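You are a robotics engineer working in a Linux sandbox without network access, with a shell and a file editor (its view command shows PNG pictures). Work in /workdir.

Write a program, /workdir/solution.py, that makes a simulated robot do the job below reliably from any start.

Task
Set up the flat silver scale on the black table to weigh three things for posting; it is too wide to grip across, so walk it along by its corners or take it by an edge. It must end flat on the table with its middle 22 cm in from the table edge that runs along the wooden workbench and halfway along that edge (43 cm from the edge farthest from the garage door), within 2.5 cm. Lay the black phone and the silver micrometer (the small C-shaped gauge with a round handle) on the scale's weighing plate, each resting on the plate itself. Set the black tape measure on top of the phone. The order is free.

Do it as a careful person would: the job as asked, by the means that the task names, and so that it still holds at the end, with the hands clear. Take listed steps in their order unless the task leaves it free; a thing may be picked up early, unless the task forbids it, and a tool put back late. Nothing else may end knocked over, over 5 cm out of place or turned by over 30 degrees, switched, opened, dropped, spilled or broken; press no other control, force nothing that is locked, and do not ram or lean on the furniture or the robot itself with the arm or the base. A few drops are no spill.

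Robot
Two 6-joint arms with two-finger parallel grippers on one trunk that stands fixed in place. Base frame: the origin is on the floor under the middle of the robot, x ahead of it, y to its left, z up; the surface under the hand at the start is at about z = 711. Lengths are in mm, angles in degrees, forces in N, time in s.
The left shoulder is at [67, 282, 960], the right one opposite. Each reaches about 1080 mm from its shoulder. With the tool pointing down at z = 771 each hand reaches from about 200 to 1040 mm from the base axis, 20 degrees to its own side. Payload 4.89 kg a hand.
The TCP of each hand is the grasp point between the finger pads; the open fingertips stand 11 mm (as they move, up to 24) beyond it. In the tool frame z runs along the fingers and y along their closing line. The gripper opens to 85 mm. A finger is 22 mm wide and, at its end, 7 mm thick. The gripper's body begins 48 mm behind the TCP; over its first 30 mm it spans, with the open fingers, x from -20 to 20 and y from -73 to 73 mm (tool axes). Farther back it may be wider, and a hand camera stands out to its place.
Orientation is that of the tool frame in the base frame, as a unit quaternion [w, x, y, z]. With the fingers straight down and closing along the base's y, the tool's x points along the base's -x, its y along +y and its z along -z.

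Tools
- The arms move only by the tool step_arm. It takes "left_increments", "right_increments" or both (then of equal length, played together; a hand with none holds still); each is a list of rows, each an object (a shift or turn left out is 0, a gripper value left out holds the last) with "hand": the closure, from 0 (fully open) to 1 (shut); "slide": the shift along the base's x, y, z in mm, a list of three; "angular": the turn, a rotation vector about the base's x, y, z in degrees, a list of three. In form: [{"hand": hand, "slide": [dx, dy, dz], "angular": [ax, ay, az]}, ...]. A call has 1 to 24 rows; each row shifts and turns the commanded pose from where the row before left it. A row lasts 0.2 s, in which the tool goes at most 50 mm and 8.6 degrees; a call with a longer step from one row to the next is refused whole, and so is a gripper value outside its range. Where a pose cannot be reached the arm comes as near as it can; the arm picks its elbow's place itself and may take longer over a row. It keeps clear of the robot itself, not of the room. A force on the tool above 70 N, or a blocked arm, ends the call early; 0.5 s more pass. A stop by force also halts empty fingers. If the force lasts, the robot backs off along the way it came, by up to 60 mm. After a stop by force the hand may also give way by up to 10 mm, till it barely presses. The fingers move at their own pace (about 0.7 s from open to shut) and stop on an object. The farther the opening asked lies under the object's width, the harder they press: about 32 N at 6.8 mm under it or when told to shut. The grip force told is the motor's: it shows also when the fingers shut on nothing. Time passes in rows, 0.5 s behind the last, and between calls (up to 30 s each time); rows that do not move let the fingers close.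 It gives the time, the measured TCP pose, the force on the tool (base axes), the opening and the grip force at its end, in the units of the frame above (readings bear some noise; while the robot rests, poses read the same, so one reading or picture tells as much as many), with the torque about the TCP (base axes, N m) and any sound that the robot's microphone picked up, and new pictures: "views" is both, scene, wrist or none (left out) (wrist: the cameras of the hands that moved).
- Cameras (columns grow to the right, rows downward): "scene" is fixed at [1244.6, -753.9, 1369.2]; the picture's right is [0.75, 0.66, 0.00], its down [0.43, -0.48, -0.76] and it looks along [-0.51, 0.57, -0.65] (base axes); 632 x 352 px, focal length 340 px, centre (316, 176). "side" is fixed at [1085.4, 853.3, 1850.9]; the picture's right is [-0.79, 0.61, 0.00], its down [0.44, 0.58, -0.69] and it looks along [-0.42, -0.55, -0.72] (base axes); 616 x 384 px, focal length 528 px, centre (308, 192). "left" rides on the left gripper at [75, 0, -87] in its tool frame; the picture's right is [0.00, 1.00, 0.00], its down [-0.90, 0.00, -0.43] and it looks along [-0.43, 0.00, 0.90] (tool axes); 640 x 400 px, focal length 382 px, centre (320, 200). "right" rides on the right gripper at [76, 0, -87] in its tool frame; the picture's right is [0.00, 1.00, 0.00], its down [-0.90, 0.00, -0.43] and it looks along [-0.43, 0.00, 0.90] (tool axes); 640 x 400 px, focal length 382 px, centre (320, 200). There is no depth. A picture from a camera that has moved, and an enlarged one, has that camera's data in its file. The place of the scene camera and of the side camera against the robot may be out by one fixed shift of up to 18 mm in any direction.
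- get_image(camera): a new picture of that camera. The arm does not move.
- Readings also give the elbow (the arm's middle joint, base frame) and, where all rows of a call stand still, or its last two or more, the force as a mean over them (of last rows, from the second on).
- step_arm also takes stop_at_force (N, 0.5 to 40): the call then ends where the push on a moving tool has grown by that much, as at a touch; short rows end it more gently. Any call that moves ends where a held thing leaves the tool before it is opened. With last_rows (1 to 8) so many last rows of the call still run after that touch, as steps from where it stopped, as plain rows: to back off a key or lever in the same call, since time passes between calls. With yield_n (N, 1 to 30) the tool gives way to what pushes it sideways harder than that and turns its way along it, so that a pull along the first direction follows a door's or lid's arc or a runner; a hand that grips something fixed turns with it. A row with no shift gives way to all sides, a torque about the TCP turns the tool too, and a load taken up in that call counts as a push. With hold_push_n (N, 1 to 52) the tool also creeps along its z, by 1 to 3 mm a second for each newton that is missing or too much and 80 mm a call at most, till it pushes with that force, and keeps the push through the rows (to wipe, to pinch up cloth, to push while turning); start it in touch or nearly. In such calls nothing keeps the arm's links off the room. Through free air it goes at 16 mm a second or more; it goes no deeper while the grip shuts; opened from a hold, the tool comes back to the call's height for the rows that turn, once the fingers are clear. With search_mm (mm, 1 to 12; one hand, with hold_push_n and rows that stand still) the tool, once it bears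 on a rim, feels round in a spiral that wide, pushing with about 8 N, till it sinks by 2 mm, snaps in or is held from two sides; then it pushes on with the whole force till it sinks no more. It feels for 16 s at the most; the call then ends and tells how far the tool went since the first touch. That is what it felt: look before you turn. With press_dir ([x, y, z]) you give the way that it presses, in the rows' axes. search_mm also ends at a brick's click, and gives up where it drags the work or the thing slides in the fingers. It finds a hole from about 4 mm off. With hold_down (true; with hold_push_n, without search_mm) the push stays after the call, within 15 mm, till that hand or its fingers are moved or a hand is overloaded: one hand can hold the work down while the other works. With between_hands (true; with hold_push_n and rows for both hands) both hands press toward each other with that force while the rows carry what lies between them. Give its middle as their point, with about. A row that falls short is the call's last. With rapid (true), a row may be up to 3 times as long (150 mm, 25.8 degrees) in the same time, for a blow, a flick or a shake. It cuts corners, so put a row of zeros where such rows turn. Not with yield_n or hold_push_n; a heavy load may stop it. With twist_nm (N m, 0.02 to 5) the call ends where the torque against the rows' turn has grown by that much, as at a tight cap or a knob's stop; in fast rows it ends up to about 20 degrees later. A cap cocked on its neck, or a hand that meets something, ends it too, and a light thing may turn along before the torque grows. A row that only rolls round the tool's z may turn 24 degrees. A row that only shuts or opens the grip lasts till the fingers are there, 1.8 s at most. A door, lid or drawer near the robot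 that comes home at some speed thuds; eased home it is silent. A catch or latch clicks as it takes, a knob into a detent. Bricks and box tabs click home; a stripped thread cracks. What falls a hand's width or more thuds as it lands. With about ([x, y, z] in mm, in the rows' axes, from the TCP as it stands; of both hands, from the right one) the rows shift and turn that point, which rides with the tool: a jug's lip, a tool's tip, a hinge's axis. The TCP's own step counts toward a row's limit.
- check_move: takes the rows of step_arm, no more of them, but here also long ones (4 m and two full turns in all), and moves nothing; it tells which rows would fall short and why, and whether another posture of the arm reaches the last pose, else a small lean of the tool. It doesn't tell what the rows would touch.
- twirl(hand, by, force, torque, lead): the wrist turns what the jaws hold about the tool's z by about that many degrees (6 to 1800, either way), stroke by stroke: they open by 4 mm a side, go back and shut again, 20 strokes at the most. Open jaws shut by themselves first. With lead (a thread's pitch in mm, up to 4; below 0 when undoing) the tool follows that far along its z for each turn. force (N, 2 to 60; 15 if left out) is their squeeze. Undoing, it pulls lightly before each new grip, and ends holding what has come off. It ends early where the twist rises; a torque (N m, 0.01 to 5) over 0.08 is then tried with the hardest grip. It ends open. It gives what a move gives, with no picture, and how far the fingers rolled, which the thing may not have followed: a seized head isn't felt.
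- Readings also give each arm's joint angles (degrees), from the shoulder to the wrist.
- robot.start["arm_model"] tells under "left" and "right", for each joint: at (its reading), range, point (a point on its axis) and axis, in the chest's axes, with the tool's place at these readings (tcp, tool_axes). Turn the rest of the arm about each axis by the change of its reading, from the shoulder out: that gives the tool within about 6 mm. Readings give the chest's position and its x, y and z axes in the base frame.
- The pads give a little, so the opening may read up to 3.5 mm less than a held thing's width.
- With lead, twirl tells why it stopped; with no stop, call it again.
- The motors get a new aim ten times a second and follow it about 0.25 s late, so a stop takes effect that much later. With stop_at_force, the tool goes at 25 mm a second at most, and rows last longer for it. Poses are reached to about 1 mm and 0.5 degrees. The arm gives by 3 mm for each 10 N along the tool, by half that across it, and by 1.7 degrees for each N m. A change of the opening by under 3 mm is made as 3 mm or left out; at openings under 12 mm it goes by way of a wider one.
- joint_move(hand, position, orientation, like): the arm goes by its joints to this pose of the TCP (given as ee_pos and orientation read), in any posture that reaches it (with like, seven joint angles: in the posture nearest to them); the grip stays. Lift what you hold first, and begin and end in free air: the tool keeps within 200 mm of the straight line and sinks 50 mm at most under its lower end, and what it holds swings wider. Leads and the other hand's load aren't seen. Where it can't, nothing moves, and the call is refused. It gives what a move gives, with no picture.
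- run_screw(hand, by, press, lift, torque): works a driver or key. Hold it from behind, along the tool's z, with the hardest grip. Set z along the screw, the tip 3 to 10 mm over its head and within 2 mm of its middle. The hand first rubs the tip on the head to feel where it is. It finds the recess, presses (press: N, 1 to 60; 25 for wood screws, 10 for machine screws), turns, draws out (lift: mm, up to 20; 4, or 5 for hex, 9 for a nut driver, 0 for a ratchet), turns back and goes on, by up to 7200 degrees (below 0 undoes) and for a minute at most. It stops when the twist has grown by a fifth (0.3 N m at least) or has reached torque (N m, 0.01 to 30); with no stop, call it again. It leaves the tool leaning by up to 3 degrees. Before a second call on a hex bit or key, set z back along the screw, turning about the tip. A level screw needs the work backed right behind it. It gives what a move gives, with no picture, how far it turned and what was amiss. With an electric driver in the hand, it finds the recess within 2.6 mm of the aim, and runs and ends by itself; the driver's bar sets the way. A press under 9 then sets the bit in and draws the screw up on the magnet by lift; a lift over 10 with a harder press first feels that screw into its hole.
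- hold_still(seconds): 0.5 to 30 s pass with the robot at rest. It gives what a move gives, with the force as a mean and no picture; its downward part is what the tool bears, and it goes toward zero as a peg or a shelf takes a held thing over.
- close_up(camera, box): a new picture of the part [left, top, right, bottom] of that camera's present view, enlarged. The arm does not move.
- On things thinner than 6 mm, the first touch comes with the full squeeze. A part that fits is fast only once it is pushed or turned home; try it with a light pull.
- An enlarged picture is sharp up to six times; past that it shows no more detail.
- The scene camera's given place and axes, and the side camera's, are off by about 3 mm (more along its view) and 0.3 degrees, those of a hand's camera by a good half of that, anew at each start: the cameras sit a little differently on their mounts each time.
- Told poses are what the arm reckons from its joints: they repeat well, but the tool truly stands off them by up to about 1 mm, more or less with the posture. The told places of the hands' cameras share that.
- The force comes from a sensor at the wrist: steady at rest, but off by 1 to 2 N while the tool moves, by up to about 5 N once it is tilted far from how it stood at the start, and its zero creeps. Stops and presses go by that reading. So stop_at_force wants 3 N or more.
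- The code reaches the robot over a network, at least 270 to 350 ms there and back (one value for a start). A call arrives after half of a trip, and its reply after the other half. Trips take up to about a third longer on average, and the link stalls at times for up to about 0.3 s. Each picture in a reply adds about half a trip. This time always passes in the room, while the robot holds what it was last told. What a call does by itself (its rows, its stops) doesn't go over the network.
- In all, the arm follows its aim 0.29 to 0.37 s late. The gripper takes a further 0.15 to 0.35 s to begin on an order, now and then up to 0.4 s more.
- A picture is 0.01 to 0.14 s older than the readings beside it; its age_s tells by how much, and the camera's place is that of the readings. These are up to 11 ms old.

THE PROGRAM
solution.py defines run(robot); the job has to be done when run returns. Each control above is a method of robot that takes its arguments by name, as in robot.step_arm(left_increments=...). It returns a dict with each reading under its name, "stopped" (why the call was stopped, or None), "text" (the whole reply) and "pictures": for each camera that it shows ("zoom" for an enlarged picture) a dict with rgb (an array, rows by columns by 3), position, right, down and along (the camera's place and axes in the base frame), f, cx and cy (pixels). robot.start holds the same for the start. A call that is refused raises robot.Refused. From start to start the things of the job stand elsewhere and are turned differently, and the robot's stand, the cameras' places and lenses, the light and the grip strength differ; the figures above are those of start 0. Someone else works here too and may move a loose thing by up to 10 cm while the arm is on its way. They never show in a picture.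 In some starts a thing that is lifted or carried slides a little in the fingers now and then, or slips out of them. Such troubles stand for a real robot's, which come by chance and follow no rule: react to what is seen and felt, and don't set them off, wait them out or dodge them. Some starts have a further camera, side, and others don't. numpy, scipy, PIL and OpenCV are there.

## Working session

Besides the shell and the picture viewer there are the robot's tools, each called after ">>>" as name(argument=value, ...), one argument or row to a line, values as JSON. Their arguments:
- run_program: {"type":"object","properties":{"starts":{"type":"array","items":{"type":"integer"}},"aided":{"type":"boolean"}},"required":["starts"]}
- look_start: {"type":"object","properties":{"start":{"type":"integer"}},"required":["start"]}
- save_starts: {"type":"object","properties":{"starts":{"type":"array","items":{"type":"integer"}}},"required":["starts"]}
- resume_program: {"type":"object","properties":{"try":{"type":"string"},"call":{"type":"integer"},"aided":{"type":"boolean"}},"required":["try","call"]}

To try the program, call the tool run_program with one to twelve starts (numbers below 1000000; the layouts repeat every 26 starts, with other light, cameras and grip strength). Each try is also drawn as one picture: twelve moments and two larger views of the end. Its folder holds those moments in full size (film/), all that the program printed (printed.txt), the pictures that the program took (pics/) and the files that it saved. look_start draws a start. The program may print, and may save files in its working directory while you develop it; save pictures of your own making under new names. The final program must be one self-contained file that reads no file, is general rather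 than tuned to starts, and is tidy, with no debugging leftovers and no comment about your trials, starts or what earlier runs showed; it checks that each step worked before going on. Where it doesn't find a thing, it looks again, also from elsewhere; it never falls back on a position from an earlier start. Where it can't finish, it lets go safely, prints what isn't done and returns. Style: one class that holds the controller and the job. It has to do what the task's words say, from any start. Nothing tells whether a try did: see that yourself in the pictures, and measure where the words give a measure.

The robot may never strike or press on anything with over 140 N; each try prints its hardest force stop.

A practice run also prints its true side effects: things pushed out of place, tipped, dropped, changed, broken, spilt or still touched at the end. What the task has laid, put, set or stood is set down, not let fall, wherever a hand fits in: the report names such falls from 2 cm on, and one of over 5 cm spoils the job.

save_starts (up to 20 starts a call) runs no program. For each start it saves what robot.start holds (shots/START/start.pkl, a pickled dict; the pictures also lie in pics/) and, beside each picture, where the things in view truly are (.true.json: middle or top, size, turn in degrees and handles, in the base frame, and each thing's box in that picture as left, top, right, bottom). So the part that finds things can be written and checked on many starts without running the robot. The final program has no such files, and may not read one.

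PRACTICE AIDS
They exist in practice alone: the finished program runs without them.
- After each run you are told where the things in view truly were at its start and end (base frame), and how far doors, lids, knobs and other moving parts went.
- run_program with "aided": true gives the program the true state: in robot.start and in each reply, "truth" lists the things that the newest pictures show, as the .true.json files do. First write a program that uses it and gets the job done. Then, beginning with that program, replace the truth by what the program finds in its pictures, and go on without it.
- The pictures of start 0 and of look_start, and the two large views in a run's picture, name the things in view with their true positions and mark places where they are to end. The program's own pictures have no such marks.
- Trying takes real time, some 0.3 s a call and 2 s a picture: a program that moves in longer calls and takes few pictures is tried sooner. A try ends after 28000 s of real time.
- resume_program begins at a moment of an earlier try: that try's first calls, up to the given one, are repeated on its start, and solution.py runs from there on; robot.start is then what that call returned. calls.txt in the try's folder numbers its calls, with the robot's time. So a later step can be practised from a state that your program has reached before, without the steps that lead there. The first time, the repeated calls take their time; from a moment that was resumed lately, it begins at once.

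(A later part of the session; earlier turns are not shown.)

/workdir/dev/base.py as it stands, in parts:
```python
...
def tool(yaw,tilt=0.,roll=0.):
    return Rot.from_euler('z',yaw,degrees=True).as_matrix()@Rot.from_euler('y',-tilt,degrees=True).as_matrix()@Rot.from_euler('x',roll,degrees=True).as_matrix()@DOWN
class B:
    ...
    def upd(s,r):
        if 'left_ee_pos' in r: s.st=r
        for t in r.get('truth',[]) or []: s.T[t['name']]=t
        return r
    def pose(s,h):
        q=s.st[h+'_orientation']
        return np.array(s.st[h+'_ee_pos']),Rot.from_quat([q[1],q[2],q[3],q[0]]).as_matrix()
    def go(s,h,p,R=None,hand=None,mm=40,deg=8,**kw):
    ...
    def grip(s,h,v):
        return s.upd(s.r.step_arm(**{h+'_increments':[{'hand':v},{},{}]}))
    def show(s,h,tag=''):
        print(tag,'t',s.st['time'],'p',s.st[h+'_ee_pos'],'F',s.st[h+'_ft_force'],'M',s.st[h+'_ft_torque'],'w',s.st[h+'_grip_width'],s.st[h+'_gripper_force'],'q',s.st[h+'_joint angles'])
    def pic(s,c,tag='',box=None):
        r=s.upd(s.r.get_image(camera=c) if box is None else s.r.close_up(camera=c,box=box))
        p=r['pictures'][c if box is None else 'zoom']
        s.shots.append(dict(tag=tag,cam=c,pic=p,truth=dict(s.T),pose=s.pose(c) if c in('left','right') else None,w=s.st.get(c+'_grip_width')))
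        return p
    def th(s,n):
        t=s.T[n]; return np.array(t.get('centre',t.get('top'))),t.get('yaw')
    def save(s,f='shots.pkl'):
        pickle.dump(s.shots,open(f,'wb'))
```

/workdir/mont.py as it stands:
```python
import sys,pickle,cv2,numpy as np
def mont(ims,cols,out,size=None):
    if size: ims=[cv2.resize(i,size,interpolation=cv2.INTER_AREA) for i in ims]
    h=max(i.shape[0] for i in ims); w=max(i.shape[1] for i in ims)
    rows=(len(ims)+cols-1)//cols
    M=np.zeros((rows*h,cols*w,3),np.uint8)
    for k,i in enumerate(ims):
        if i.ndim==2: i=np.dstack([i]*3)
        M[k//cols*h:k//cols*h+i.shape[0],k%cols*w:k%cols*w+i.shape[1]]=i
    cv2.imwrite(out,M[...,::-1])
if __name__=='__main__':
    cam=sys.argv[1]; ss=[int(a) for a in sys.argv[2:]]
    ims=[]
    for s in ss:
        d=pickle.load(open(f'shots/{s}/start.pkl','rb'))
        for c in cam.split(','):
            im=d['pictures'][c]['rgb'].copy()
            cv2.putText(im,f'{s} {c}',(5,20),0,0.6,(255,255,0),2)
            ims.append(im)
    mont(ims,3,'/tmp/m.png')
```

View /tmp/m.png

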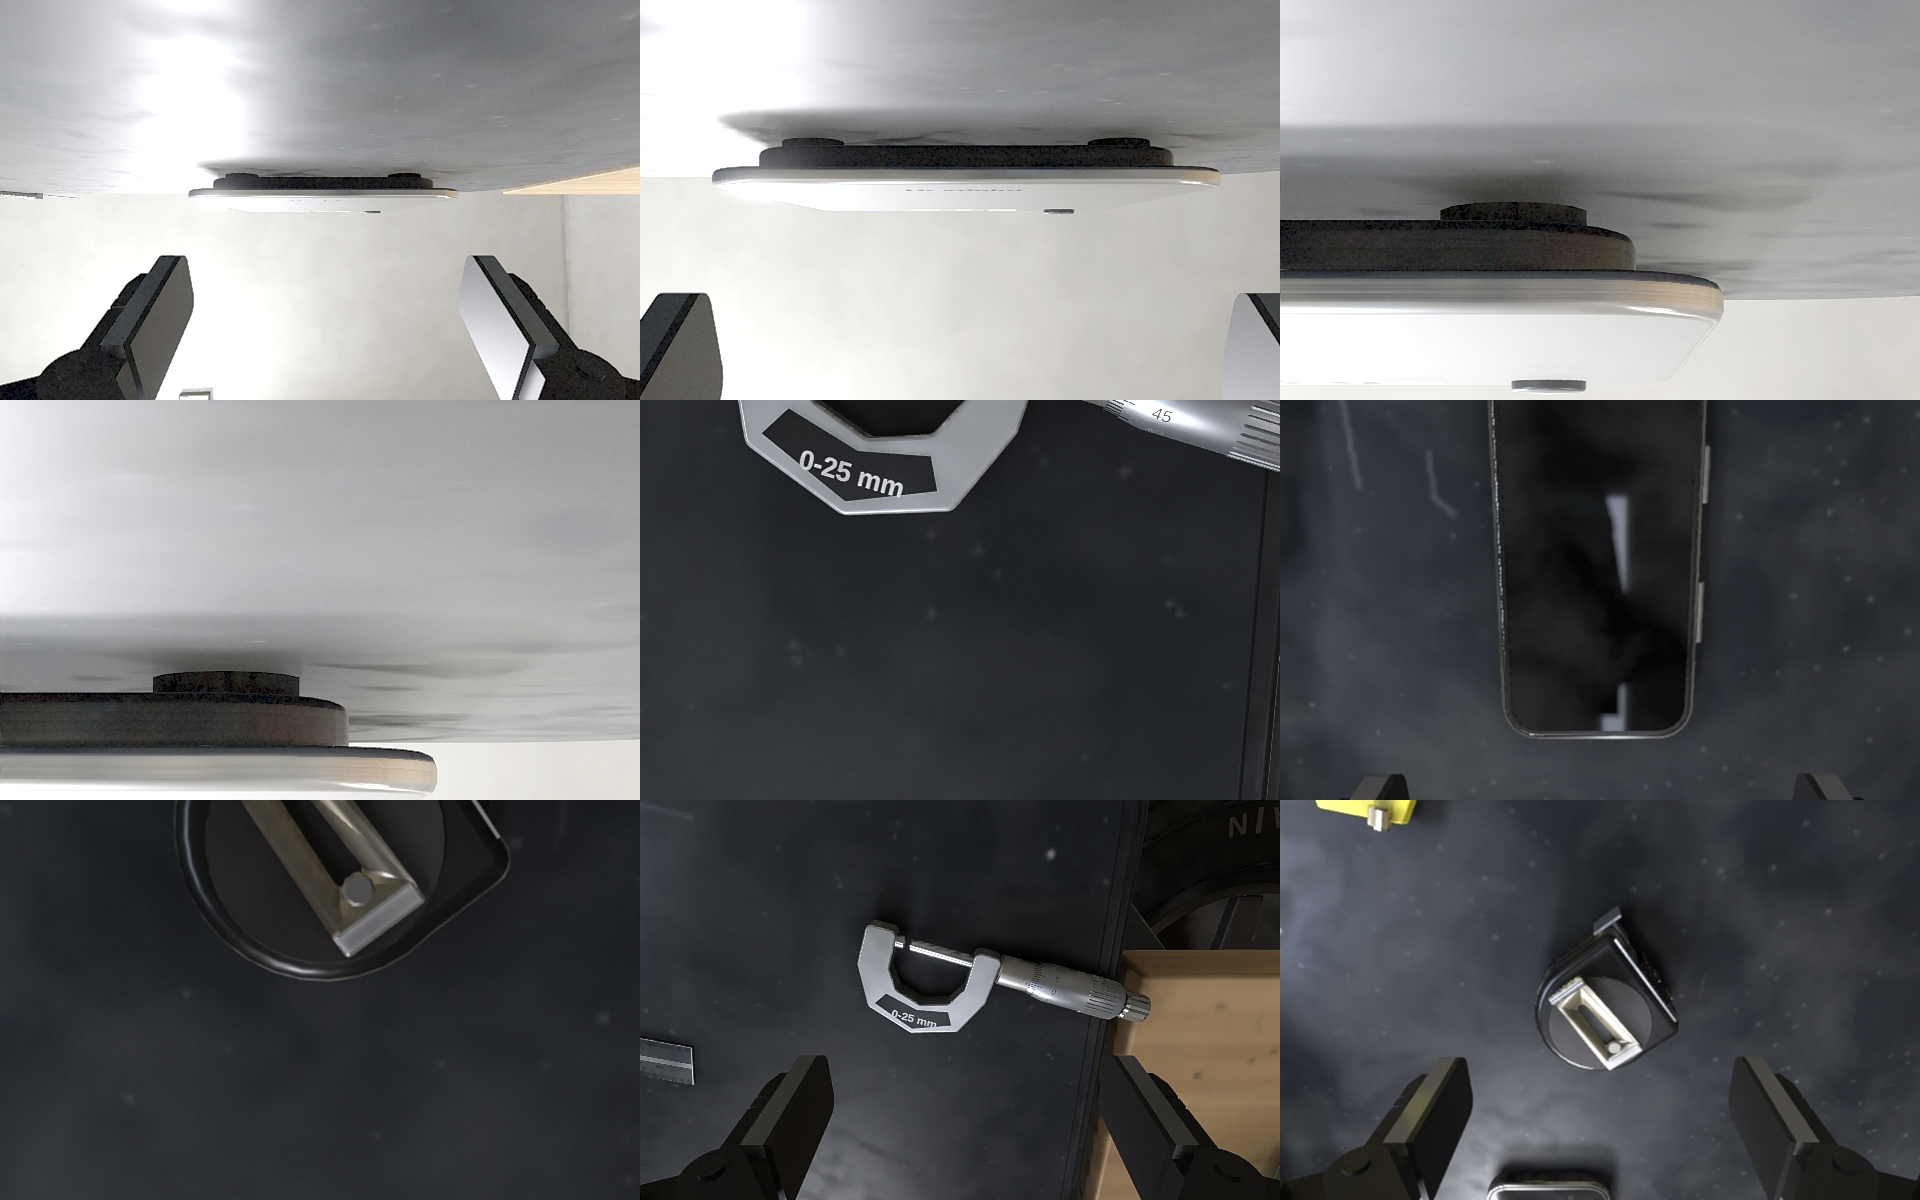

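```bash
cd /workdir; cat > dev/e3.py <<'E'
def run(robot):
    b=B(robot); h='left'
    c,_=b.th('parts scale')
    x,y=c[0]-250,c[1]
    b.go(h,[x,y,760],tool(0,0))
    for v in (0,0.1,0.35,0.6,0.78,1):
        b.go(h,[x,y,742 if v>.3 else 730],tool(0,0)); b.grip(h,v); b.show(h,f'hand {v}')
        b.go(h,[x,y,719],mm=1,stop_at_force=4); b.show(h,'touch')
        b.go(h,[x,y,745])
    for beta in (35,):
        R=Rot.from_euler('y',-beta,degrees=True).as_matrix()@tool(90)
        b.grip(h,0.76)
        b.go(h,[x,y,770],R); b.go(h,[x,y,745],R); b.show(h,'lean')
        b.go(h,[x,y,725],mm=1,stop_at_force=4); b.show(h,'touch')
        b.go('right',[x-30,y-170,790],tool(90,45)); b.pic('right','look'); b.show('right')
    b.save()
E
cat dev/base.py dev/e3.py > solution.py
```

```text
(no output)
```

>>> run_program(
  starts=[20],
  aided=true,
)

```text
start 20: the program ran to its end; ended at 63 s after 31 calls; force stops 0; side effects: none; picture: runs/006_start20/film.png
truly, at the start (base frame, mm): parts scale middle [1016.0, 179.0, 720.0], turned 90.0 degrees; black card table top [666.0, -66.0, 711.0], turned 90.0 degrees; mobile phone middle [736.0, -138.0, 716.0], turned 180.0 degrees; parts scale pan top [998.0, 179.0, 729.0], turned 90.0 degrees; micrometer middle [388.0, 292.0, 718.0], turned -106.0 degrees; tape measure middle [536.0, -107.0, 728.0], turned -144.0 degrees; loom connector middle [878.0, -320.0, 802.0], turned to -1.1 degrees (shut -15.0, open 60.0); sway bar middle [818.0, -490.0, 757.0], turned 99.0 degrees; test supply middle [563.0, 540.0, 763.0], turned 90.0 degrees; loom tail middle [923.0, -373.0, 800.0], turned to 0.0 degrees (shut -50.0, open 50.0); test supply power key middle [645.0, 576.0, 738.0], slid to -0.0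 (shut 0.0, open 2.0); red test probe middle [800.0, 497.0, 722.0], turned -90.0 degrees; micrometer thimble middle [383.0, 340.0, 720.0], turned to 1441.2 degrees (shut 0.0, open 18000.0); caliper slider middle [953.0, -147.0, 719.0], slid to 55.0 (shut 0.0, open 150.0); dial caliper middle [971.0, -155.0, 714.0], turned 10.0 degrees; caliper thumb wheel middle [983.0, -155.0, 715.0], turned to 573.0 degrees (shut -20.0, open 1600.0)
truly, at the end (base frame, mm): parts scale middle [1016.0, 179.0, 720.0], turned 90.0 degrees; black card table top [666.0, -66.0, 711.0], turned 90.0 degrees; mobile phone middle [736.0, -138.0, 716.0], turned 180.0 degrees; parts scale pan top [998.0, 179.0, 729.0], turned 90.0 degrees; micrometer middle [388.0, 292.0, 718.0], turned -106.0 degrees; tape measure middle [536.0, -107.0, 728.0], turned -144.0 degrees; caliper slider middle [953.0, -147.0, 719.0], slid to 55.0 (shut 0.0, open 150.0); dial caliper middle [971.0, -155.0, 714.0], turned 10.0 degrees; red test probe middle [800.0, 497.0, 722.0], turned -90.0 degrees; parts scale tare button middle [1102.0, 234.0, 730.0], slid to -0.0 (shut 0.0, open 2.0); loom connector middle [878.0, -320.0, 802.0], turned to -1.1 degrees (shut -15.0, open 60.0); combination square middle [381.0, -40.0, 717.0], turned 76.0 degrees; sway bar middle [818.0, -490.0, 757.0], turned 99.0 degrees; yellow square head middle [388.0, -190.0, 721.0], slid to -0.0 (shut -20.0, open 301.0); test supply power key middle [645.0, 576.0, 738.0], slid to -0.0 (shut 0.0, open 2.0); micrometer thimble middle [383.0, 340.0, 720.0], turned to 1441.2 degrees (shut 0.0, open 18000.0)
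truly, parts that move: loom connector turns from -15 (shut) to 60 (open) degrees: -1.1 at the start, -1.1 to -1.1 on the way, -1.1 at the end; loom tail turns from -50 (shut) to 50 (open) degrees: 0 at the start, 0 to 0 on the way, 0 at the end; test supply power key slides from 0 (shut) to 2 (open) mm: -0 at the start, -0 to -0 on the way, -0 at the end; micrometer thimble turns from 0 (shut) to 18000 (open) degrees: 1441.2 at the start, 1441.2 to 1441.2 on the way, 1441.2 at the end; caliper slider slides from 0 (shut) to 150 (open) mm: 55 at the start, 55 to 55 on the way, 55 at the end; caliper thumb wheel turns from -20 (shut) to 1600 (open) degrees: 573 at the start, 573 to 573 on the way, 573 at the end; parts scale tare button slides from 0 (shut) to 2 (open) mm: -0 at the start, -0 to -0 on the way, -0 at the end; long bush bracket turns from 0 (shut) to 60 (open) degrees: -0 at the start, -0 to -0 on the way, -0 at the end
 asked; the commanded pose now lies on the row's line, as far along as the tool got
touch t 16.2 p [766.2, 179.6, 725.2] F [0.4, -0.9, 1.3] M [0.13, 0.05, 0.03] w 76.4 0.1 q [8.4, 52.1, 0.0, 78.3, 130.4, 90.0, 8.5]
hand 0.35 t 21.0 p [766.2, 179.0, 741.7] F [0.1, 0.0, -0.4] M [0.0, 0.01, 0.01] w 55.4 0.1 q [8.5, 50.6, 0.0, 78.2, 128.8, 90.0, 8.5]
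STOP stopped in row 15 (left hand): the force on the tool changed by as much as was asked; the commanded pose now lies on the row's line, as far along as the tool got
touch t 24.8 p [766.3, 178.8, 731.2] F [0.5, 0.6, 0.9] M [-0.1, 0.06, 0.01] w 55.4 0.1 q [8.5, 51.6, 0.0, 78.2, 129.8, 90.0, 8.5]
hand 0.6 t 29.6 p [766.2, 179.2, 742.3] F [0.6, 0.3, -0.8] M [-0.05, 0.08, 0.0] w 34.3 0.1 q [8.5, 50.6, 0.0, 78.2, 128.8, 90.0, 8.5]
STOP stopped in row 11 (left hand): the force on the tool changed by as much as was asked; the commanded pose now lies on the row's line, as far along as the tool got
touch t 32.7 p [766.4, 179.0, 734.2] F [0.6, 0.3, 1.1] M [-0.05, 0.1, 0.02] w 34.3 0.0 q [8.5, 51.3, 0.0, 78.2, 129.5, 90.0, 8.5]
hand 0.78 t 37.2 p [765.7, 178.1, 742.3] F [0.3, 0.1, -0.3] M [-0.03, 0.05, 0.0] w 18.3 0.0 q [8.6, 50.6, 0.0, 78.2, 128.8, 90.0, 8.6]
STOP stopped in row 11 (left hand): the force on the tool changed by as much as was asked; the commanded pose now lies on the row's line, as far along as the tool got
touch t 40.3 p [765.8, 178.2, 735.1] F [0.9, -0.6, 0.5] M [0.08, 0.13, 0.0] w 18.3 0.0 q [8.6, 51.2, 0.0, 78.2, 129.4, 90.0, 8.6]
hand 1 t 44.8 p [765.8, 179.0, 742.2] F [1.3, 0.1, 0.2] M [-0.04, 0.18, 0.02] w 0.0 24.0 q [8.5, 50.6, 0.0, 78.3, 128.9, 90.0, 8.5]
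STOP stopped in row 11 (left hand): the force on the tool changed by as much as was asked; the commanded pose now lies on the row's line, as far along as the tool got
touch t 47.9 p [765.7, 179.3, 734.8] F [0.8, -0.3, 1.1] M [0.03, 0.06, 0.0] w 0.0 24.2 q [8.5, 51.2, 0.0, 78.3, 129.5, 90.0, 8.5]
lean t 55.9 p [766.1, 178.8, 744.6] F [3.8, 0.0, 1.7] M [-0.07, 0.58, 0.0] w 19.9 0.1 q [10.4, 50.7, 0.0, 100.3, 185.5, 95.8, 98.2]
STOP stopped in row 9 (left hand): the force on the tool changed by as much as was asked; the commanded pose now lies on the row's line, as far along as the tool got
touch t 58.5 p [765.6, 178.7, 739.3] F [3.7, -0.3, 2.3] M [-0.01, 0.5, 0.03] w 19.9 0.1 q [10.4, 51.3, 0.0, 100.3, 186.2, 95.8, 98.2]
 t 62.1 p [736.0, 8.7, 790.2] F [-1.7, 0.5, -0.5] M [0.06, -0.23, -0.18] w 85.0 0.1 q [10.2, 52.1, 0.0, 82.9, 145.0, 45.8, -75.8]
```

```bash
cd /workdir; head -4 runs/006_start20/printed.txt | cut -c1-200; python3 - <<'E'
import pickle,cv2,numpy as np
from mont import mont
S=pickle.load(open('runs/006_start20/shots.pkl','rb'))
g=lambda im:(255*np.clip(im/200.,0,1)**0.6).astype(np.uint8)
im=cv2.resize(g(S[0]['pic']['rgb'])[::-1,::-1],None,fx=1.5,fy=1.5)
cv2.imwrite('/tmp/m.png',im[...,::-1])
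E
```

```text
hand 0 t 5.6 p [765.9, 179.5, 729.9] F [-0.1, 0.4, 0.6] M [-0.06, -0.02, 0.02] w 85.0 0.1 q [8.5, 51.6, 0.0, 78.4, 130.0, 90.0, 8.5]
STOP stopped in row 11 (left hand): the force on the tool changed by as much as was asked; the commanded pose now lies on the row's line, as far along as the tool got
touch t 8.9 p [766.0, 179.6, 721.8] F [0.2, -0.5, 1.1] M [0.07, 0.02, 0.02] w 85.0 0.1 q [8.5, 52.4, 0.0, 78.3, 130.7, 90.0, 8.5]
hand 0.1 t 13.5 p [766.0, 179.6, 730.0] F [0.2, -0.1, 0.3] M [0.03, 0.03, 0.0] w 76.4 0.2 q [8.4, 51.6, 0.0, 78.3, 130.0, 90.0, 8.5]
```

View /tmp/m.png

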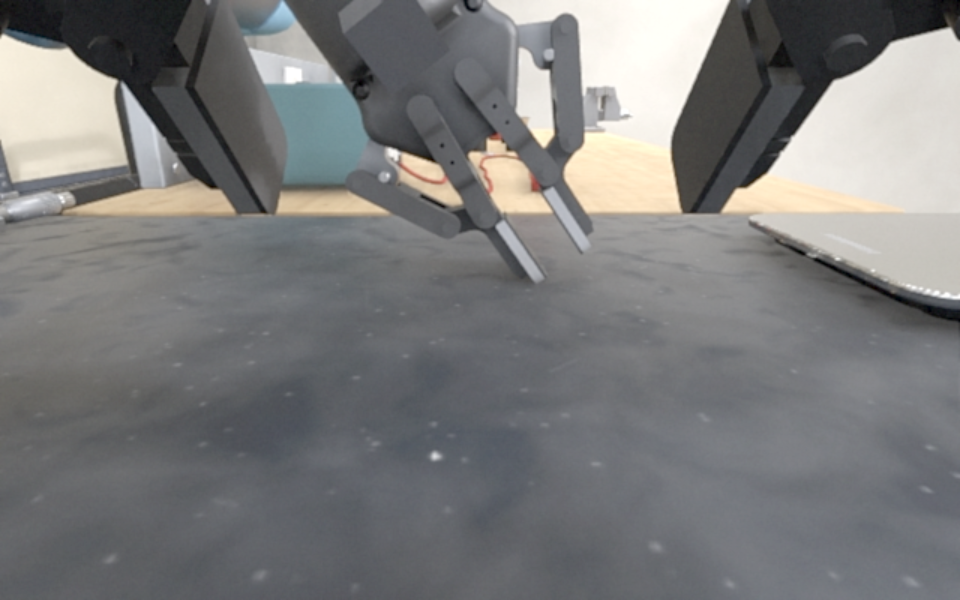

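```bash
cd /workdir; cat > dev/e4.py <<'E'
def run(robot):
    b=B(robot); h='left'
    def sc(tag):
        b.pic('scene',tag); t=b.T['parts scale']; b.show(h,tag); print('    scale',t['centre'],t['yaw'],t['tilt'],t['foot_top_z'])
    c,yw=b.th('parts scale')
    beta=35; s,co=np.sin(np.radians(beta)),np.cos(np.radians(beta))
    R=Rot.from_euler('y',-beta,degrees=True).as_matrix()@tool(90)
    rim=c[0]-110; y=c[1]
    x=rim+10.3-24*s
    b.go(h,[x-15,y,780],R,hand=1-30/85.); b.go(h,[x-15,y,749],R); b.show(h,'lean')
    b.go(h,[x-15,y,735],mm=1,stop_at_force=4); b.show(h,'touch')
    z=b.pose(h)[0][2]+1.5
    b.go(h,[x-15,y,z],R); b.go(h,[x,y,z],R,mm=3); sc('in')
    b.grip(h,1); sc('shut')
    def mv(d,ang=0):
        n=int(np.ceil(np.linalg.norm(d)/12))
        r=b.upd(robot.step_arm(left_increments=[{'slide':[d[0]/n,d[1]/n,0],'angular':[0,0,ang/n]}]*n)); print(r['stopped'])
        sc(f'moved {d} {ang}')
    mv([-150,0]); 
    b.go('right',[x-150-30,y-220,790],tool(90,45)); b.pic('right','look',[160,100,480,300]); b.go('right',[550,-150,950],tool(0))
    mv([0,60]); mv([0,-100]); mv([-100,0]); mv([-100,0]); mv([40,0]); mv([-5,0],10)
    b.grip(h,1-30/85.); sc('open')
    p,R=b.pose(h)
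    b.go(h,p+[-20,0,0]); b.go(h,p+[-20,0,60]); sc('away')
    b.save()
E
cat dev/base.py dev/e4.py > solution.py
```

```text
(no output)
```

>>> run_program(
  starts=[20],
  aided=true,
)

```text
start 20: the program crashed; ended at 42 s after 24 calls; force stops 0; side effects: none; picture: runs/007_start20/film.png
truly, at the start (base frame, mm): parts scale middle [1016.0, 179.0, 720.0], turned 90.0 degrees; black card table top [666.0, -66.0, 711.0], turned 90.0 degrees; mobile phone middle [736.0, -138.0, 716.0], turned 180.0 degrees; parts scale pan top [998.0, 179.0, 729.0], turned 90.0 degrees; micrometer middle [388.0, 292.0, 718.0], turned -106.0 degrees; tape measure middle [536.0, -107.0, 728.0], turned -144.0 degrees; loom connector middle [878.0, -320.0, 802.0], turned to -1.1 degrees (shut -15.0, open 60.0); sway bar middle [818.0, -490.0, 757.0], turned 99.0 degrees; test supply middle [563.0, 540.0, 763.0], turned 90.0 degrees; loom tail middle [923.0, -373.0, 800.0], turned to 0.0 degrees (shut -50.0, open 50.0); test supply power key middle [645.0, 576.0, 738.0], slid to -0.0 (shut 0.0, open 2.0); red test probe middle [800.0, 497.0, 722.0], turned -90.0 degrees; micrometer thimble middle [383.0, 340.0, 720.0], turned to 1441.2 degrees (shut 0.0, open 18000.0); caliper slider middle [953.0, -147.0, 719.0], slid to 55.0 (shut 0.0, open 150.0); dial caliper middle [971.0, -155.0, 714.0], turned 10.0 degrees; caliper thumb wheel middle [983.0, -155.0, 715.0], turned to 573.0 degrees (shut -20.0, open 1600.0)
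truly, at the end (base frame, mm): parts scale middle [880.0, 190.0, 720.0], turned 91.0 degrees; black card table top [666.0, -66.0, 711.0], turned 90.0 degrees; mobile phone middle [736.0, -138.0, 716.0], turned 180.0 degrees; parts scale pan top [862.0, 190.0, 729.0], turned 91.0 degrees; micrometer middle [388.0, 292.0, 718.0], turned -106.0 degrees; tape measure middle [536.0, -107.0, 728.0], turned -144.0 degrees; tape hook middle [510.0, -96.0, 725.0], slid to -0.0 (shut 0.0, open 210.0); tape lock slide middle [522.0, -83.0, 725.0], slid to 0.0 (shut 0.0, open 6.0); micrometer thimble middle [383.0, 340.0, 720.0], turned to 1441.2 degrees (shut 0.0, open 18000.0); yellow square head middle [388.0, -190.0, 721.0], slid to -0.0 (shut -20.0, open 301.0); phone power key middle [714.0, -99.0, 717.0], slid to -0.0 (shut 0.0, open 1.0); combination square middle [381.0, -40.0, 717.0], turned 76.0 degrees; phone volume key middle [764.0, -99.0, 717.0], slid to -0.0 (shut 0.0, open 1.0); short bush bracket middle [377.0, -419.0, 780.0], turned to 0.0 degrees (shut 0.0, open 45.0); sway bar middle [818.0, -490.0, 757.0], turned 99.0 degrees; test supply middle [563.0, 540.0, 763.0], turned 90.0 degrees
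truly, parts that move: loom connector turns from -15 (shut) to 60 (open) degrees: -1.1 at the start, -1.1 to -1.1 on the way, -1.1 at the end; loom tail turns from -50 (shut) to 50 (open) degrees: 0 at the start, 0 to 0 on the way, 0 at the end; test supply power key slides from 0 (shut) to 2 (open) mm: -0 at the start, -0 to -0 on the way, -0 at the end; micrometer thimble turns from 0 (shut) to 18000 (open) degrees: 1441.2 at the start, 1441.2 to 1441.2 on the way, 1441.2 at the end; caliper slider slides from 0 (shut) to 150 (open) mm: 55 at the start, 55 to 55 on the way, 55 at the end; caliper thumb wheel turns from -20 (shut) to 1600 (open) degrees: 573 at the start, 573 to 573 on the way, 573 at the end; parts scale tare button slides from 0 (shut) to 2 (open) mm: -0 at the start, -0 to -0 on the way, -0 at the end; long bush bracket turns from 0 (shut) to 60 (open) degrees: -0 at the start, -0 to -0 on the way, -0 at the end
0 [711.0, 729.0]
shut t 14.1 p [902.0, 178.7, 743.9] F [0.3, -0.5, 1.2] M [0.02, 0.2, 0.07] w 12.5 33.6 q [8.6, 61.5, 0.0, 74.2, 171.1, 95.1, 97.1]
    scale [1019.0, 179.0, 720.0] 90.0 0 [711.0, 729.0]
None
moved [-150, 0] 0 t 18.3 p [754.0, 178.8, 743.6] F [7.4, -0.7, 2.0] M [0.01, 0.11, 0.02] w 12.1 32.7 q [10.8, 50.4, 0.0, 102.6, 188.7, 96.3, 98.8]
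    scale [871.0, 179.0, 720.0] 90.0 0 [711.0, 729.0]
None
moved [0, 60] 0 t 28.9 p [752.2, 238.3, 744.5] F [1.2, -3.2, 2.9] M [0.23, 0.18, -0.23] w 11.7 32.4 q [4.9, 49.0, 0.0, 106.6, 191.4, 92.9, 93.4]
    scale [870.0, 214.0, 720.0] 77.0 0 [711.0, 730.0]
stopped in row 7 (left hand): the held thing left the tool; the commanded pose is now the measured one
moved [0, -100] 0 t 31.8 p [752.5, 164.1, 743.7] F [2.8, 0.4, 2.4] M [-0.03, 0.65, 0.0] w 0.0 27.0 q [12.2, 50.5, 0.0, 101.5, 186.6, 97.1, 100.1]
    scale [880.0, 190.0, 720.0] 91.0 0 [711.0, 729.0]
None
moved [-100, 0] 0 t 35.3 p [652.9, 164.1, 743.6] F [4.1, 0.0, 1.2] M [-0.04, 0.59, -0.01] w 0.0 26.6 q [14.6, 45.4, 0.0, 117.1, 197.0, 98.4, 102.0]
    scale [880.0, 190.0, 720.0] 91.0 0 [711.0, 729.0]
None
moved [-100, 0] 0 t 38.7 p [552.7, 164.0, 743.7] F [3.4, -0.2, 1.6] M [-0.02, 0.54, 0.0] w 0.0 26.8 q [18.1, 42.3, 0.0, 131.0, 207.3, 100.4, 105.0]
    scale [880.0, 190.0, 720.0] 91.0 0 [711.0, 729.0]
None
moved [40, 0] 0 t 41.1 p [592.8, 164.0, 743.5] F [3.1, 0.3, 1.7] M [-0.09, 0.51, -0.03] w 0.0 26.3 q [16.5, 43.3, 0.0, 125.6, 203.0, 99.5, 103.7]
    scale [880.0, 190.0, 720.0] 91.0 0 [711.0, 729.0]
Traceback (most recent call last):
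  File "solution.py", line 61, in run
    mv([0,60]); mv([0,-100]); mv([-100,0]); mv([-100,0]); mv([40,0]); mv([-5,0],10)
                                                                      ~~^^^^^^^^^^^
  File "solution.py", line 57, in mv
    r=b.upd(robot.step_arm(left_increments=[{'slide':[d[0]/n,d[1]/n,0],'angular':[0,0,ang/n]}]*n)); print(r['stopped'])
            ~~~~~~~~~~~~~~^^^^^^^^^^^^^^^^^^^^^^^^^^^^^^^^^^^^^^^^^^^^^^^^^^^^^^^^^^^^^^^^^^^^^^^
Refused: row 1 steps farther than a row can; nothing moved
```

```bash
cd /workdir; head -5 runs/007_start20/printed.txt | cut -c1-200; python3 - <<'E'
import pickle,cv2,numpy as np,glob
f=glob.glob('runs/007_start20/pics/*zoom.png')[0]
im=cv2.imread(f)
g=lambda im:(255*np.clip(im/200.,0,1)**0.6).astype(np.uint8)
im=cv2.resize(g(im)[::-1,::-1],None,fx=1.5,fy=1.5)
cv2.imwrite('/tmp/m.png',im)
E
```

```text
lean t 4.6 p [887.9, 179.0, 748.8] F [3.5, -0.3, 2.3] M [-0.02, 0.6, 0.01] w 30.4 0.0 q [8.7, 59.6, 0.0, 77.3, 171.8, 95.1, 97.2]
STOP stopped in row 12 (left hand): the force on the tool changed by as much as was asked; the commanded pose now lies on the row's line, as far along as the tool got
touch t 7.9 p [887.7, 178.6, 741.9] F [3.7, -1.1, 3.6] M [0.05, 0.6, 0.08] w 30.4 0.0 q [8.7, 60.3, 0.0, 77.1, 172.4, 95.1, 97.2]
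in t 11.5 p [902.4, 178.8, 743.9] F [3.2, -0.3, 1.2] M [0.0, 0.47, 0.01] w 30.4 0.0 q [8.6, 61.4, 0.0, 73.9, 170.4, 95.0, 97.1]
    scale [1016.0, 179.0, 720.0] 90.0 0 [711.0, 729.0]
```

View /tmp/m.png

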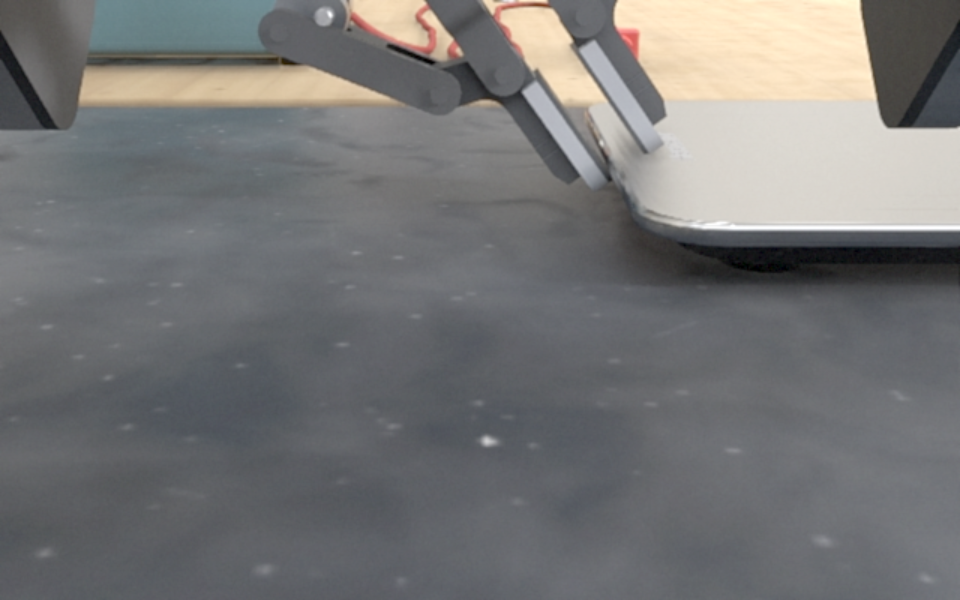

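```bash
cd /workdir; cat > dev/base2.py <<'E'
import numpy as np, pickle, time
from scipy.spatial.transform import Rotation
TABLE_Z=711.
def attitude(yaw, lean=(0.,0.)):
    """lean: horizontal vector, degrees, the way the fingers point"""
    tip=Rotation.from_rotvec([lean[1],-lean[0],0],degrees=True)
    return (tip*Rotation.from_euler('z',yaw,degrees=True)).as_matrix()@np.diag([-1.,1,-1])
def heading(a): return np.array([np.cos(np.radians(a)),np.sin(np.radians(a))])
class B:
    def __init__(s,robot):
        s.r=robot; s.st=robot.start; s.T={}; s.upd(robot.start); s.shots=[]
        s.att={'left':(0.,np.zeros(2)),'right':(0.,np.zeros(2))}
    def upd(s,r):
        if 'left_ee_pos' in r: s.st=r
        for t in r.get('truth',[]) or []: s.T[t['name']]=t
        return r
    def pose(s,h):
        q=s.st[h+'_orientation']
        return np.array(s.st[h+'_ee_pos']),Rotation.from_quat([q[1],q[2],q[3],q[0]]).as_matrix()
    def rows(s,h,p,yaw,lean,mm,n=None):
        p0,R0=s.pose(h); y0,l0=s.att[h]; lean=np.array(lean,float)
        d=np.array(p,float)-p0
        n=n or int(max(1,np.ceil(np.linalg.norm(d)/mm),np.ceil(np.hypot(abs(yaw-y0),np.linalg.norm(lean-l0))/7.5)))
        out=[]
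        for k in range(1,n+1):
            R=attitude(y0+(yaw-y0)*k/n,l0+(lean-l0)*k/n)
            out.append({'slide':(d/n).tolist(),'angular':Rotation.from_matrix(R@R0.T).as_rotvec(degrees=True).tolist()}); R0=R
        s.att[h]=(yaw,lean)
        return out
    def go(s,h,p,yaw=None,lean=None,hand=None,mm=45,**kw):
        rows=s.rows(h,p,s.att[h][0] if yaw is None else yaw,s.att[h][1] if lean is None else lean,mm)
        if hand is not None: rows[0]['hand']=hand
        for k in range(0,len(rows),24):
            r=s.upd(s.r.step_arm(**{h+'_increments':rows[k:k+24]},**kw))
            if r['stopped']: print('STOP',r['stopped'][:70]); break
        e=np.linalg.norm(s.pose(h)[0]-p)
        if e>3 and not r['stopped']: print('SHORT',h,p,e,r['text'][-300:])
        return r
    def grip(s,h,v):
        return s.upd(s.r.step_arm(**{h+'_increments':[{'hand':v},{},{}]}))
    def show(s,h,tag=''):
        print(tag,'t',s.st['time'],'p',s.st[h+'_ee_pos'],'F',s.st[h+'_ft_force'],'M',s.st[h+'_ft_torque'],'w',s.st[h+'_grip_width'],s.st[h+'_gripper_force'])
    def pic(s,c,tag='',box=None):
        r=s.upd(s.r.get_image(camera=c) if box is None else s.r.close_up(camera=c,box=box))
        p=r['pictures'][c if box is None else 'zoom']
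        s.shots.append(dict(tag=tag,cam=c,pic=p,truth=dict(s.T),pose=s.pose(c) if c in('left','right') else None,w=s.st.get(c+'_grip_width')))
        return p
    def th(s,n):
        t=s.T[n]; return np.array(t.get('centre',t.get('top'))),t.get('yaw')
    def view(s,h,xy,dist,yaw=0.,back=25.4):
        R=attitude(yaw,-back*heading(yaw))
        cam=np.array([xy[0],xy[1],TABLE_Z])-dist*R@np.array([-.43,0,.903])
        s.go(h,cam-R@np.array([75.,0,-87]),yaw,-back*heading(yaw))
    def save(s,f='shots.pkl'):
        pickle.dump(s.shots,open(f,'wb'))
PARK={'left':[420,520,1060],'right':[420,-420,1060]}
def wrap(a,c=0): return (a-c+180)%360-180+c
E
cat > dev/e5.py <<'E'
def run(robot):
    b=B(robot)
    b.go('right',PARK['right'])
    b.view('left',(380,220),420); b.pic('left','L1')
    b.view('left',(620,220),420); b.pic('left','L2')
    b.view('left',(890,220),460,back=0); b.pic('left','L3')
    def close(h,n,yaw,c0):
        for k in (0,1):
            c,y=b.th(n); y0=wrap(y+yaw+180*k,c0)
            p=c[:2]-15*heading(y0)
            b.go(h,[p[0],p[1],TABLE_Z+110],y0,(0,0)); b.pic(h,n)
        b.go(h,[p[0],p[1],TABLE_Z+200],0,(0,0))
    c,y=b.th('parts scale'); b.view('left',c[:2]-[30,0],330,back=0); b.pic('left','parts scale')
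    h='left' if b.th('micrometer')[0][0]>330 else 'right'
    if h=='left': close('left','micrometer',0,-15)
    b.go('left',PARK['left'],0,(0,0))
    b.view('right',(560,-80),420); b.pic('right','R1')
    b.view('right',(760,-80),460,back=0); b.pic('right','R2')
    close('right','mobile phone',0,25)
    close('right','tape measure',90,25)
    if h=='right': close('right','micrometer',0,60)
    b.save()
E
cat dev/base2.py dev/e5.py > solution.py
```

```text
(no output)
```

>>> run_program(
  starts=[1,13,15],
  aided=true,
)

```text
start 1: the program ran to its end; ended at 72 s after 31 calls; force stops 0; side effects: none; picture: runs/008_start1/film.png
truly, at the start (base frame, mm): parts scale middle [887.0, 31.0, 720.0], turned 90.0 degrees; black card table top [616.0, -66.0, 711.0], turned 90.0 degrees; mobile phone middle [675.0, -46.0, 716.0], turned -14.0 degrees; parts scale pan top [869.0, 31.0, 729.0], turned 90.0 degrees; micrometer middle [267.0, 224.0, 718.0], turned -143.0 degrees; tape measure middle [468.0, -24.0, 728.0], turned -66.0 degrees; phone volume key middle [638.0, -77.0, 717.0], slid to -0.0 (shut 0.0, open 1.0); phone power key middle [687.0, -89.0, 717.0], slid to -0.0 (shut 0.0, open 1.0); yellow square head middle [338.0, -190.0, 721.0], slid to -0.0 (shut -20.0, open 301.0); test supply middle [513.0, 540.0, 763.0], turned 90.0 degrees; combination square middle [331.0, -40.0, 717.0], turned 76.0 degrees; test supply power key middle [595.0, 576.0, 738.0], slid to -0.0 (shut 0.0, open 2.0); red test probe middle [750.0, 497.0, 722.0], turned -90.0 degrees; sway bar middle [768.0, -490.0, 757.0], turned 99.0 degrees; loom connector middle [828.0, -320.0, 802.0], turned to -1.1 degrees (shut -15.0, open 60.0); short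 bush bracket middle [327.0, -419.0, 780.0], turned to 0.0 degrees (shut 0.0, open 45.0)
truly, at the end (base frame, mm): parts scale middle [887.0, 31.0, 720.0], turned 90.0 degrees; black card table top [616.0, -66.0, 711.0], turned 90.0 degrees; mobile phone middle [675.0, -46.0, 716.0], turned -14.0 degrees; parts scale pan top [869.0, 31.0, 729.0], turned 90.0 degrees; micrometer middle [267.0, 224.0, 718.0], turned -143.0 degrees; tape measure middle [468.0, -24.0, 728.0], turned -66.0 degrees; micrometer spindle middle [254.0, 236.0, 718.0], slid to 2.0 (shut 0.0, open 25.0); micrometer thimble middle [293.0, 265.0, 720.0], turned to 1441.2 degrees (shut 0.0, open 18000.0); micrometer ratchet middle [316.0, 282.0, 721.0], turned to 0.0 degrees (shut 0.0, open 360.0); test supply plug middle [367.0, 670.0, 811.0], turned 90.0 degrees; test supply middle [513.0, 540.0, 763.0], turned 90.0 degrees; combination square middle [331.0, -40.0, 717.0], turned 76.0 degrees; tape lock slide middle [441.0, -32.0, 725.0], slid to 0.0 (shut 0.0, open 6.0); test supply power key middle [595.0, 576.0, 738.0], slid to -0.0 (shut 0.0, open 2.0); yellow square head middle [338.0, -190.0, 721.0], slid to -0.0 (shut -20.0, open 301.0)
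truly, parts that move: phone volume key slides from 0 (shut) to 1 (open) mm: -0 at the start, -0 to -0 on the way, -0 at the end; phone power key slides from 0 (shut) to 1 (open) mm: -0 at the start, -0 to -0 on the way, -0 at the end; yellow square head slides from -20 (shut) to 301 (open) mm: -0 at the start, -0 to -0 on the way, -0 at the end; test supply power key slides from 0 (shut) to 2 (open) mm: -0 at the start, -0 to -0 on the way, -0 at the end; loom connector turns from -15 (shut) to 60 (open) degrees: -1.1 at the start, -1.1 to -1.1 on the way, -1.1 at the end; short bush bracket turns from 0 (shut) to 45 (open) degrees: 0 at the start, 0 to 0 on the way, 0 at the end; far sway bar arm turns from 0 (shut) to 25 (open) degrees: -0.1 at the start, -0.1 to -0.1 on the way, -0.1 at the end; micrometer thimble turns from 0 (shut) to 18000 (open) degrees: 1441.2 at the start, 1441.2 to 1441.2 on the way, 1441.2 at the end
SHORT right [np.float64(255.0204673492906), np.float64(214.97277465271927), 911.0] 15.802640116540324 right hand out of reach, approached as far as the arm can: row 5 (row 5: the arm would meet the other arm; short by 16.0 mm and 6.0 degrees)
right joints allow a turn about the tool's z of: [0.0, -10.0]
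chest position: [0.0, 0.1, 960.0]
chest axes: [[1.0, 0.0, 0.0], [0.0, 1.0, 0.0], [0.0, 0.0, 1.0]]

start 13: the program ran to its end; ended at 65 s after 30 calls; force stops 0; side effects: none; picture: runs/008_start13/film.png
truly, at the start (base frame, mm): parts scale middle [714.0, 283.0, 720.0], turned 90.0 degrees; black card table top [616.0, -66.0, 711.0], turned 90.0 degrees; mobile phone middle [525.0, -50.0, 716.0], turned -22.0 degrees; parts scale pan top [696.0, 283.0, 729.0], turned 90.0 degrees; micrometer middle [417.0, 230.0, 718.0], turned 172.0 degrees; tape measure middle [485.0, -199.0, 728.0], turned 42.0 degrees; red test probe middle [750.0, 497.0, 722.0], turned -90.0 degrees; test supply middle [513.0, 540.0, 763.0], turned 90.0 degrees; test supply power key middle [595.0, 576.0, 738.0], slid to -0.0 (shut 0.0, open 2.0); parts scale tare button middle [800.0, 338.0, 730.0], slid to -0.0 (shut 0.0, open 2.0); phone power key middle [531.0, -95.0, 717.0], slid to -0.0 (shut 0.0, open 1.0); phone volume key middle [484.0, -76.0, 717.0], slid to -0.0 (shut 0.0, open 1.0); micrometer ratchet middle [492.0, 237.0, 721.0], turned to 0.0 degrees (shut 0.0, open 360.0); two-core probe lead middle [682.0, 657.0, 714.0]; tape hook middle [512.0, -207.0, 725.0], slid to -0.0 (shut 0.0, open 210.0); micrometer thimble middle [464.0, 241.0, 720.0], turned to 1441.2 degrees (shut 0.0, open 18000.0)
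truly, at the end (base frame, mm): parts scale middle [714.0, 283.0, 720.0], turned 90.0 degrees; black card table top [616.0, -66.0, 711.0], turned 90.0 degrees; mobile phone middle [525.0, -50.0, 716.0], turned -22.0 degrees; parts scale pan top [696.0, 283.0, 729.0], turned 90.0 degrees; micrometer middle [417.0, 230.0, 718.0], turned 172.0 degrees; tape measure middle [485.0, -199.0, 728.0], turned 42.0 degrees; tape hook middle [512.0, -207.0, 725.0], slid to -0.0 (shut 0.0, open 210.0); tape lock slide middle [501.0, -222.0, 725.0], slid to 0.0 (shut 0.0, open 6.0); phone power key middle [531.0, -95.0, 717.0], slid to -0.0 (shut 0.0, open 1.0); phone volume key middle [484.0, -76.0, 717.0], slid to -0.0 (shut 0.0, open 1.0); yellow square head middle [338.0, -190.0, 721.0], slid to -0.0 (shut -20.0, open 301.0); combination square middle [331.0, -40.0, 717.0], turned 76.0 degrees; short bush bracket middle [327.0, -419.0, 780.0], turned to 0.0 degrees (shut 0.0, open 45.0); test supply middle [513.0, 540.0, 763.0], turned 90.0 degrees; sway bar middle [768.0, -490.0, 757.0], turned 99.0 degrees; test supply power key middle [595.0, 576.0, 738.0], slid to -0.0 (shut 0.0, open 2.0)
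truly, parts that move: test supply power key slides from 0 (shut) to 2 (open) mm: -0 at the start, -0 to -0 on the way, -0 at the end; parts scale tare button slides from 0 (shut) to 2 (open) mm: -0 at the start, -0 to -0 on the way, -0 at the end; phone power key slides from 0 (shut) to 1 (open) mm: -0 at the start, -0 to -0 on the way, -0 at the end; phone volume key slides from 0 (shut) to 1 (open) mm: -0 at the start, -0 to -0 on the way, -0 at the end; micrometer ratchet turns from 0 (shut) to 360 (open) degrees: 0 at the start, 0 to 0 on the way, 0 at the end; tape hook slides from 0 (shut) to 210 (open) mm: -0 at the start, -0 to -0 on the way, -0 at the end; micrometer thimble turns from 0 (shut) to 18000 (open) degrees: 1441.2 at the start, 1441.2 to 1441.2 on the way, 1441.2 at the end; short bush bracket turns from 0 (shut) to 45 (open) degrees: 0 at the start, 0 to 0 on the way, 0 at the end
SHORT left [np.float64(431.8540210311236), np.float64(227.91240348559901), 821.0] 4.785740954956119 _width: 85.3
right_gripper_force: 0.0
right_joint angles: [-21.8, -21.3, 0.0, 119.2, 97.9, 90.0, -21.8]
right_elbow: [-81.0, -355.9, 1356.0]
left joints allow a turn about the tool's z of: [0.0, -350.0]
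chest position: [0.2, 0.0, 960.0]
chest axes: [[1.0, 0.0, 0.0], [0.0, 1.0, 0.0], [0.0, 0.0, 1.0]]

start 15: the program crashed; ended at 23 s after 15 calls; force stops 0; side effects: none; picture: runs/008_start15/film.png
truly, at the start (base frame, mm): parts scale middle [1067.0, 293.0, 720.0], turned 90.0 degrees; black card table top [716.0, -16.0, 711.0], turned 90.0 degrees; mobile phone middle [785.0, -19.0, 716.0], turned -155.0 degrees; parts scale pan top [1049.0, 293.0, 729.0], turned 90.0 degrees; micrometer middle [471.0, 297.0, 718.0], turned 170.0 degrees; tape measure middle [572.0, -8.0, 728.0], turned -39.0 degrees; tape hook middle [568.0, -36.0, 725.0], slid to -0.0 (shut 0.0, open 210.0); micrometer spindle middle [471.0, 315.0, 718.0], slid to 2.0 (shut 0.0, open 25.0); tape lock slide middle [552.0, -27.0, 725.0], slid to 0.0 (shut 0.0, open 6.0); micrometer thimble middle [519.0, 306.0, 720.0], turned to 1441.2 degrees (shut 0.0, open 18000.0); micrometer ratchet middle [546.0, 301.0, 721.0], turned to 0.0 degrees (shut 0.0, open 360.0); yellow square head middle [438.0, -140.0, 721.0], slid to -0.0 (shut -20.0, open 301.0); test supply middle [613.0, 590.0, 763.0], turned 90.0 degrees; combination square middle [431.0, 10.0, 717.0], turned 76.0 degrees; phone power key middle [748.0, 7.0, 717.0], slid to -0.0 (shut 0.0, open 1.0); test supply plug middle [467.0, 720.0, 811.0], turned 90.0 degrees
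truly, at the end (base frame, mm): parts scale middle [1067.0, 293.0, 720.0], turned 90.0 degrees; black card table top [716.0, -16.0, 711.0], turned 90.0 degrees; mobile phone middle [785.0, -19.0, 716.0], turned -155.0 degrees; parts scale pan top [1049.0, 293.0, 729.0], turned 90.0 degrees; micrometer middle [471.0, 297.0, 718.0], turned 170.0 degrees; tape measure middle [572.0, -8.0, 728.0], turned -39.0 degrees; micrometer thimble middle [519.0, 306.0, 720.0], turned to 1441.2 degrees (shut 0.0, open 18000.0); micrometer ratchet middle [546.0, 301.0, 721.0], turned to 0.0 degrees (shut 0.0, open 360.0); micrometer spindle middle [471.0, 315.0, 718.0], slid to 2.0 (shut 0.0, open 25.0); short bush bracket middle [427.0, -369.0, 780.0], turned to 0.0 degrees (shut 0.0, open 45.0); combination square middle [431.0, 10.0, 717.0], turned 76.0 degrees; test supply middle [613.0, 590.0, 763.0], turned 90.0 degrees; far sway bar arm middle [334.0, -494.0, 753.0], turned to -0.1 degrees (shut 0.0, open 25.0); tape lock slide middle [552.0, -27.0, 725.0], slid to 0.0 (shut 0.0, open 6.0); tape hook middle [568.0, -36.0, 725.0], slid to -0.0 (shut 0.0, open 210.0); blue bleed nipple cap middle [677.0, -420.0, 788.0], turned 99.0 degrees
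truly, parts that move: tape hook slides from 0 (shut) to 210 (open) mm: -0 at the start, -0 to -0 on the way, -0 at the end; micrometer spindle slides from 0 (shut) to 25 (open) mm: 2 at the start, 2 to 2 on the way, 2 at the end; tape lock slide slides from 0 (shut) to 6 (open) mm: 0 at the start, 0 to 0 on the way, 0 at the end; micrometer thimble turns from 0 (shut) to 18000 (open) degrees: 1441.2 at the start, 1441.2 to 1441.2 on the way, 1441.2 at the end; micrometer ratchet turns from 0 (shut) to 360 (open) degrees: 0 at the start, 0 to 0 on the way, 0 at the end; yellow square head slides from -20 (shut) to 301 (open) mm: -0 at the start, -0 to -0 on the way, -0 at the end; phone power key slides from 0 (shut) to 1 (open) mm: -0 at the start, -0 to -0 on the way, -0 at the end; short bush bracket turns from 0 (shut) to 45 (open) degrees: 0 at the start, 0 to 0 on the way, 0 at the end
SHORT left [970.1  293.   921.99] 21.960330143237847 t_gripper_force: 0.1
right_joint angles: [-21.9, -21.3, 0.0, 119.2, 97.9, 90.0, -21.8]
right_elbow: [-80.9, -356.2, 1356.0]
left joints allow a turn about the tool's z of: [170.0, -170.0]
chest position: [-0.1, 0.1, 960.1]
chest axes: [[1.0, 0.0, 0.0002], [0.0, 1.0, 0.0001], [-0.0002, -0.0001, 1.0]]
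SHORT left [np.float64(485.77211629518314), np.float64(294.395277334996), 821.0] 37.080270944849225 _width: 85.2
right_gripper_force: 0.0
right_joint angles: [-21.9, -21.3, 0.0, 119.2, 97.9, 90.0, -21.8]
right_elbow: [-80.9, -356.2, 1356.0]
left joints allow a turn about the tool's z of: [0.0, -350.0]
chest position: [0.1, 0.2, 960.1]
chest axes: [[1.0, 0.0, 0.0], [0.0, 1.0, 0.0], [0.0, 0.0, 1.0]]
SHORT left [np.float64(456.22788370481686), np.float64(299.604722665004), 821.0] 66.72076070788347 _width: 85.2
right_gripper_force: 0.0
right_joint angles: [-21.9, -21.3, 0.0, 119.2, 97.9, 90.0, -21.8]
right_elbow: [-80.9, -356.2, 1356.0]
left joints allow a turn about the tool's z of: [0.0, -350.0]
chest position: [0.1, 0.2, 960.1]
chest axes: [[1.0, 0.0, 0.0], [0.0, 1.0, 0.0], [0.0, 0.0, 1.0]]
Traceback (most recent call last):
  File "solution.py", line 72, in run
    if h=='left': close('left','micrometer',0,-15)
                  ~~~~~^^^^^^^^^^^^^^^^^^^^^^^^^^^
  File "solution.py", line 69, in close
    b.go(h,[p[0],p[1],TABLE_Z+200],0,(0,0))
    ~~~~^^^^^^^^^^^^^^^^^^^^^^^^^^^^^^^^^^^
  File "solution.py", line 34, in go
    r=s.upd(s.r.step_arm(**{h+'_increments':rows[k:k+24]},**kw))
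            ~~~~~~~~~~~~^^^^^^^^^^^^^^^^^^^^^^^^^^^^^^^^^^^^^^^
Refused: row 1 steps farther than a row can; nothing moved
```

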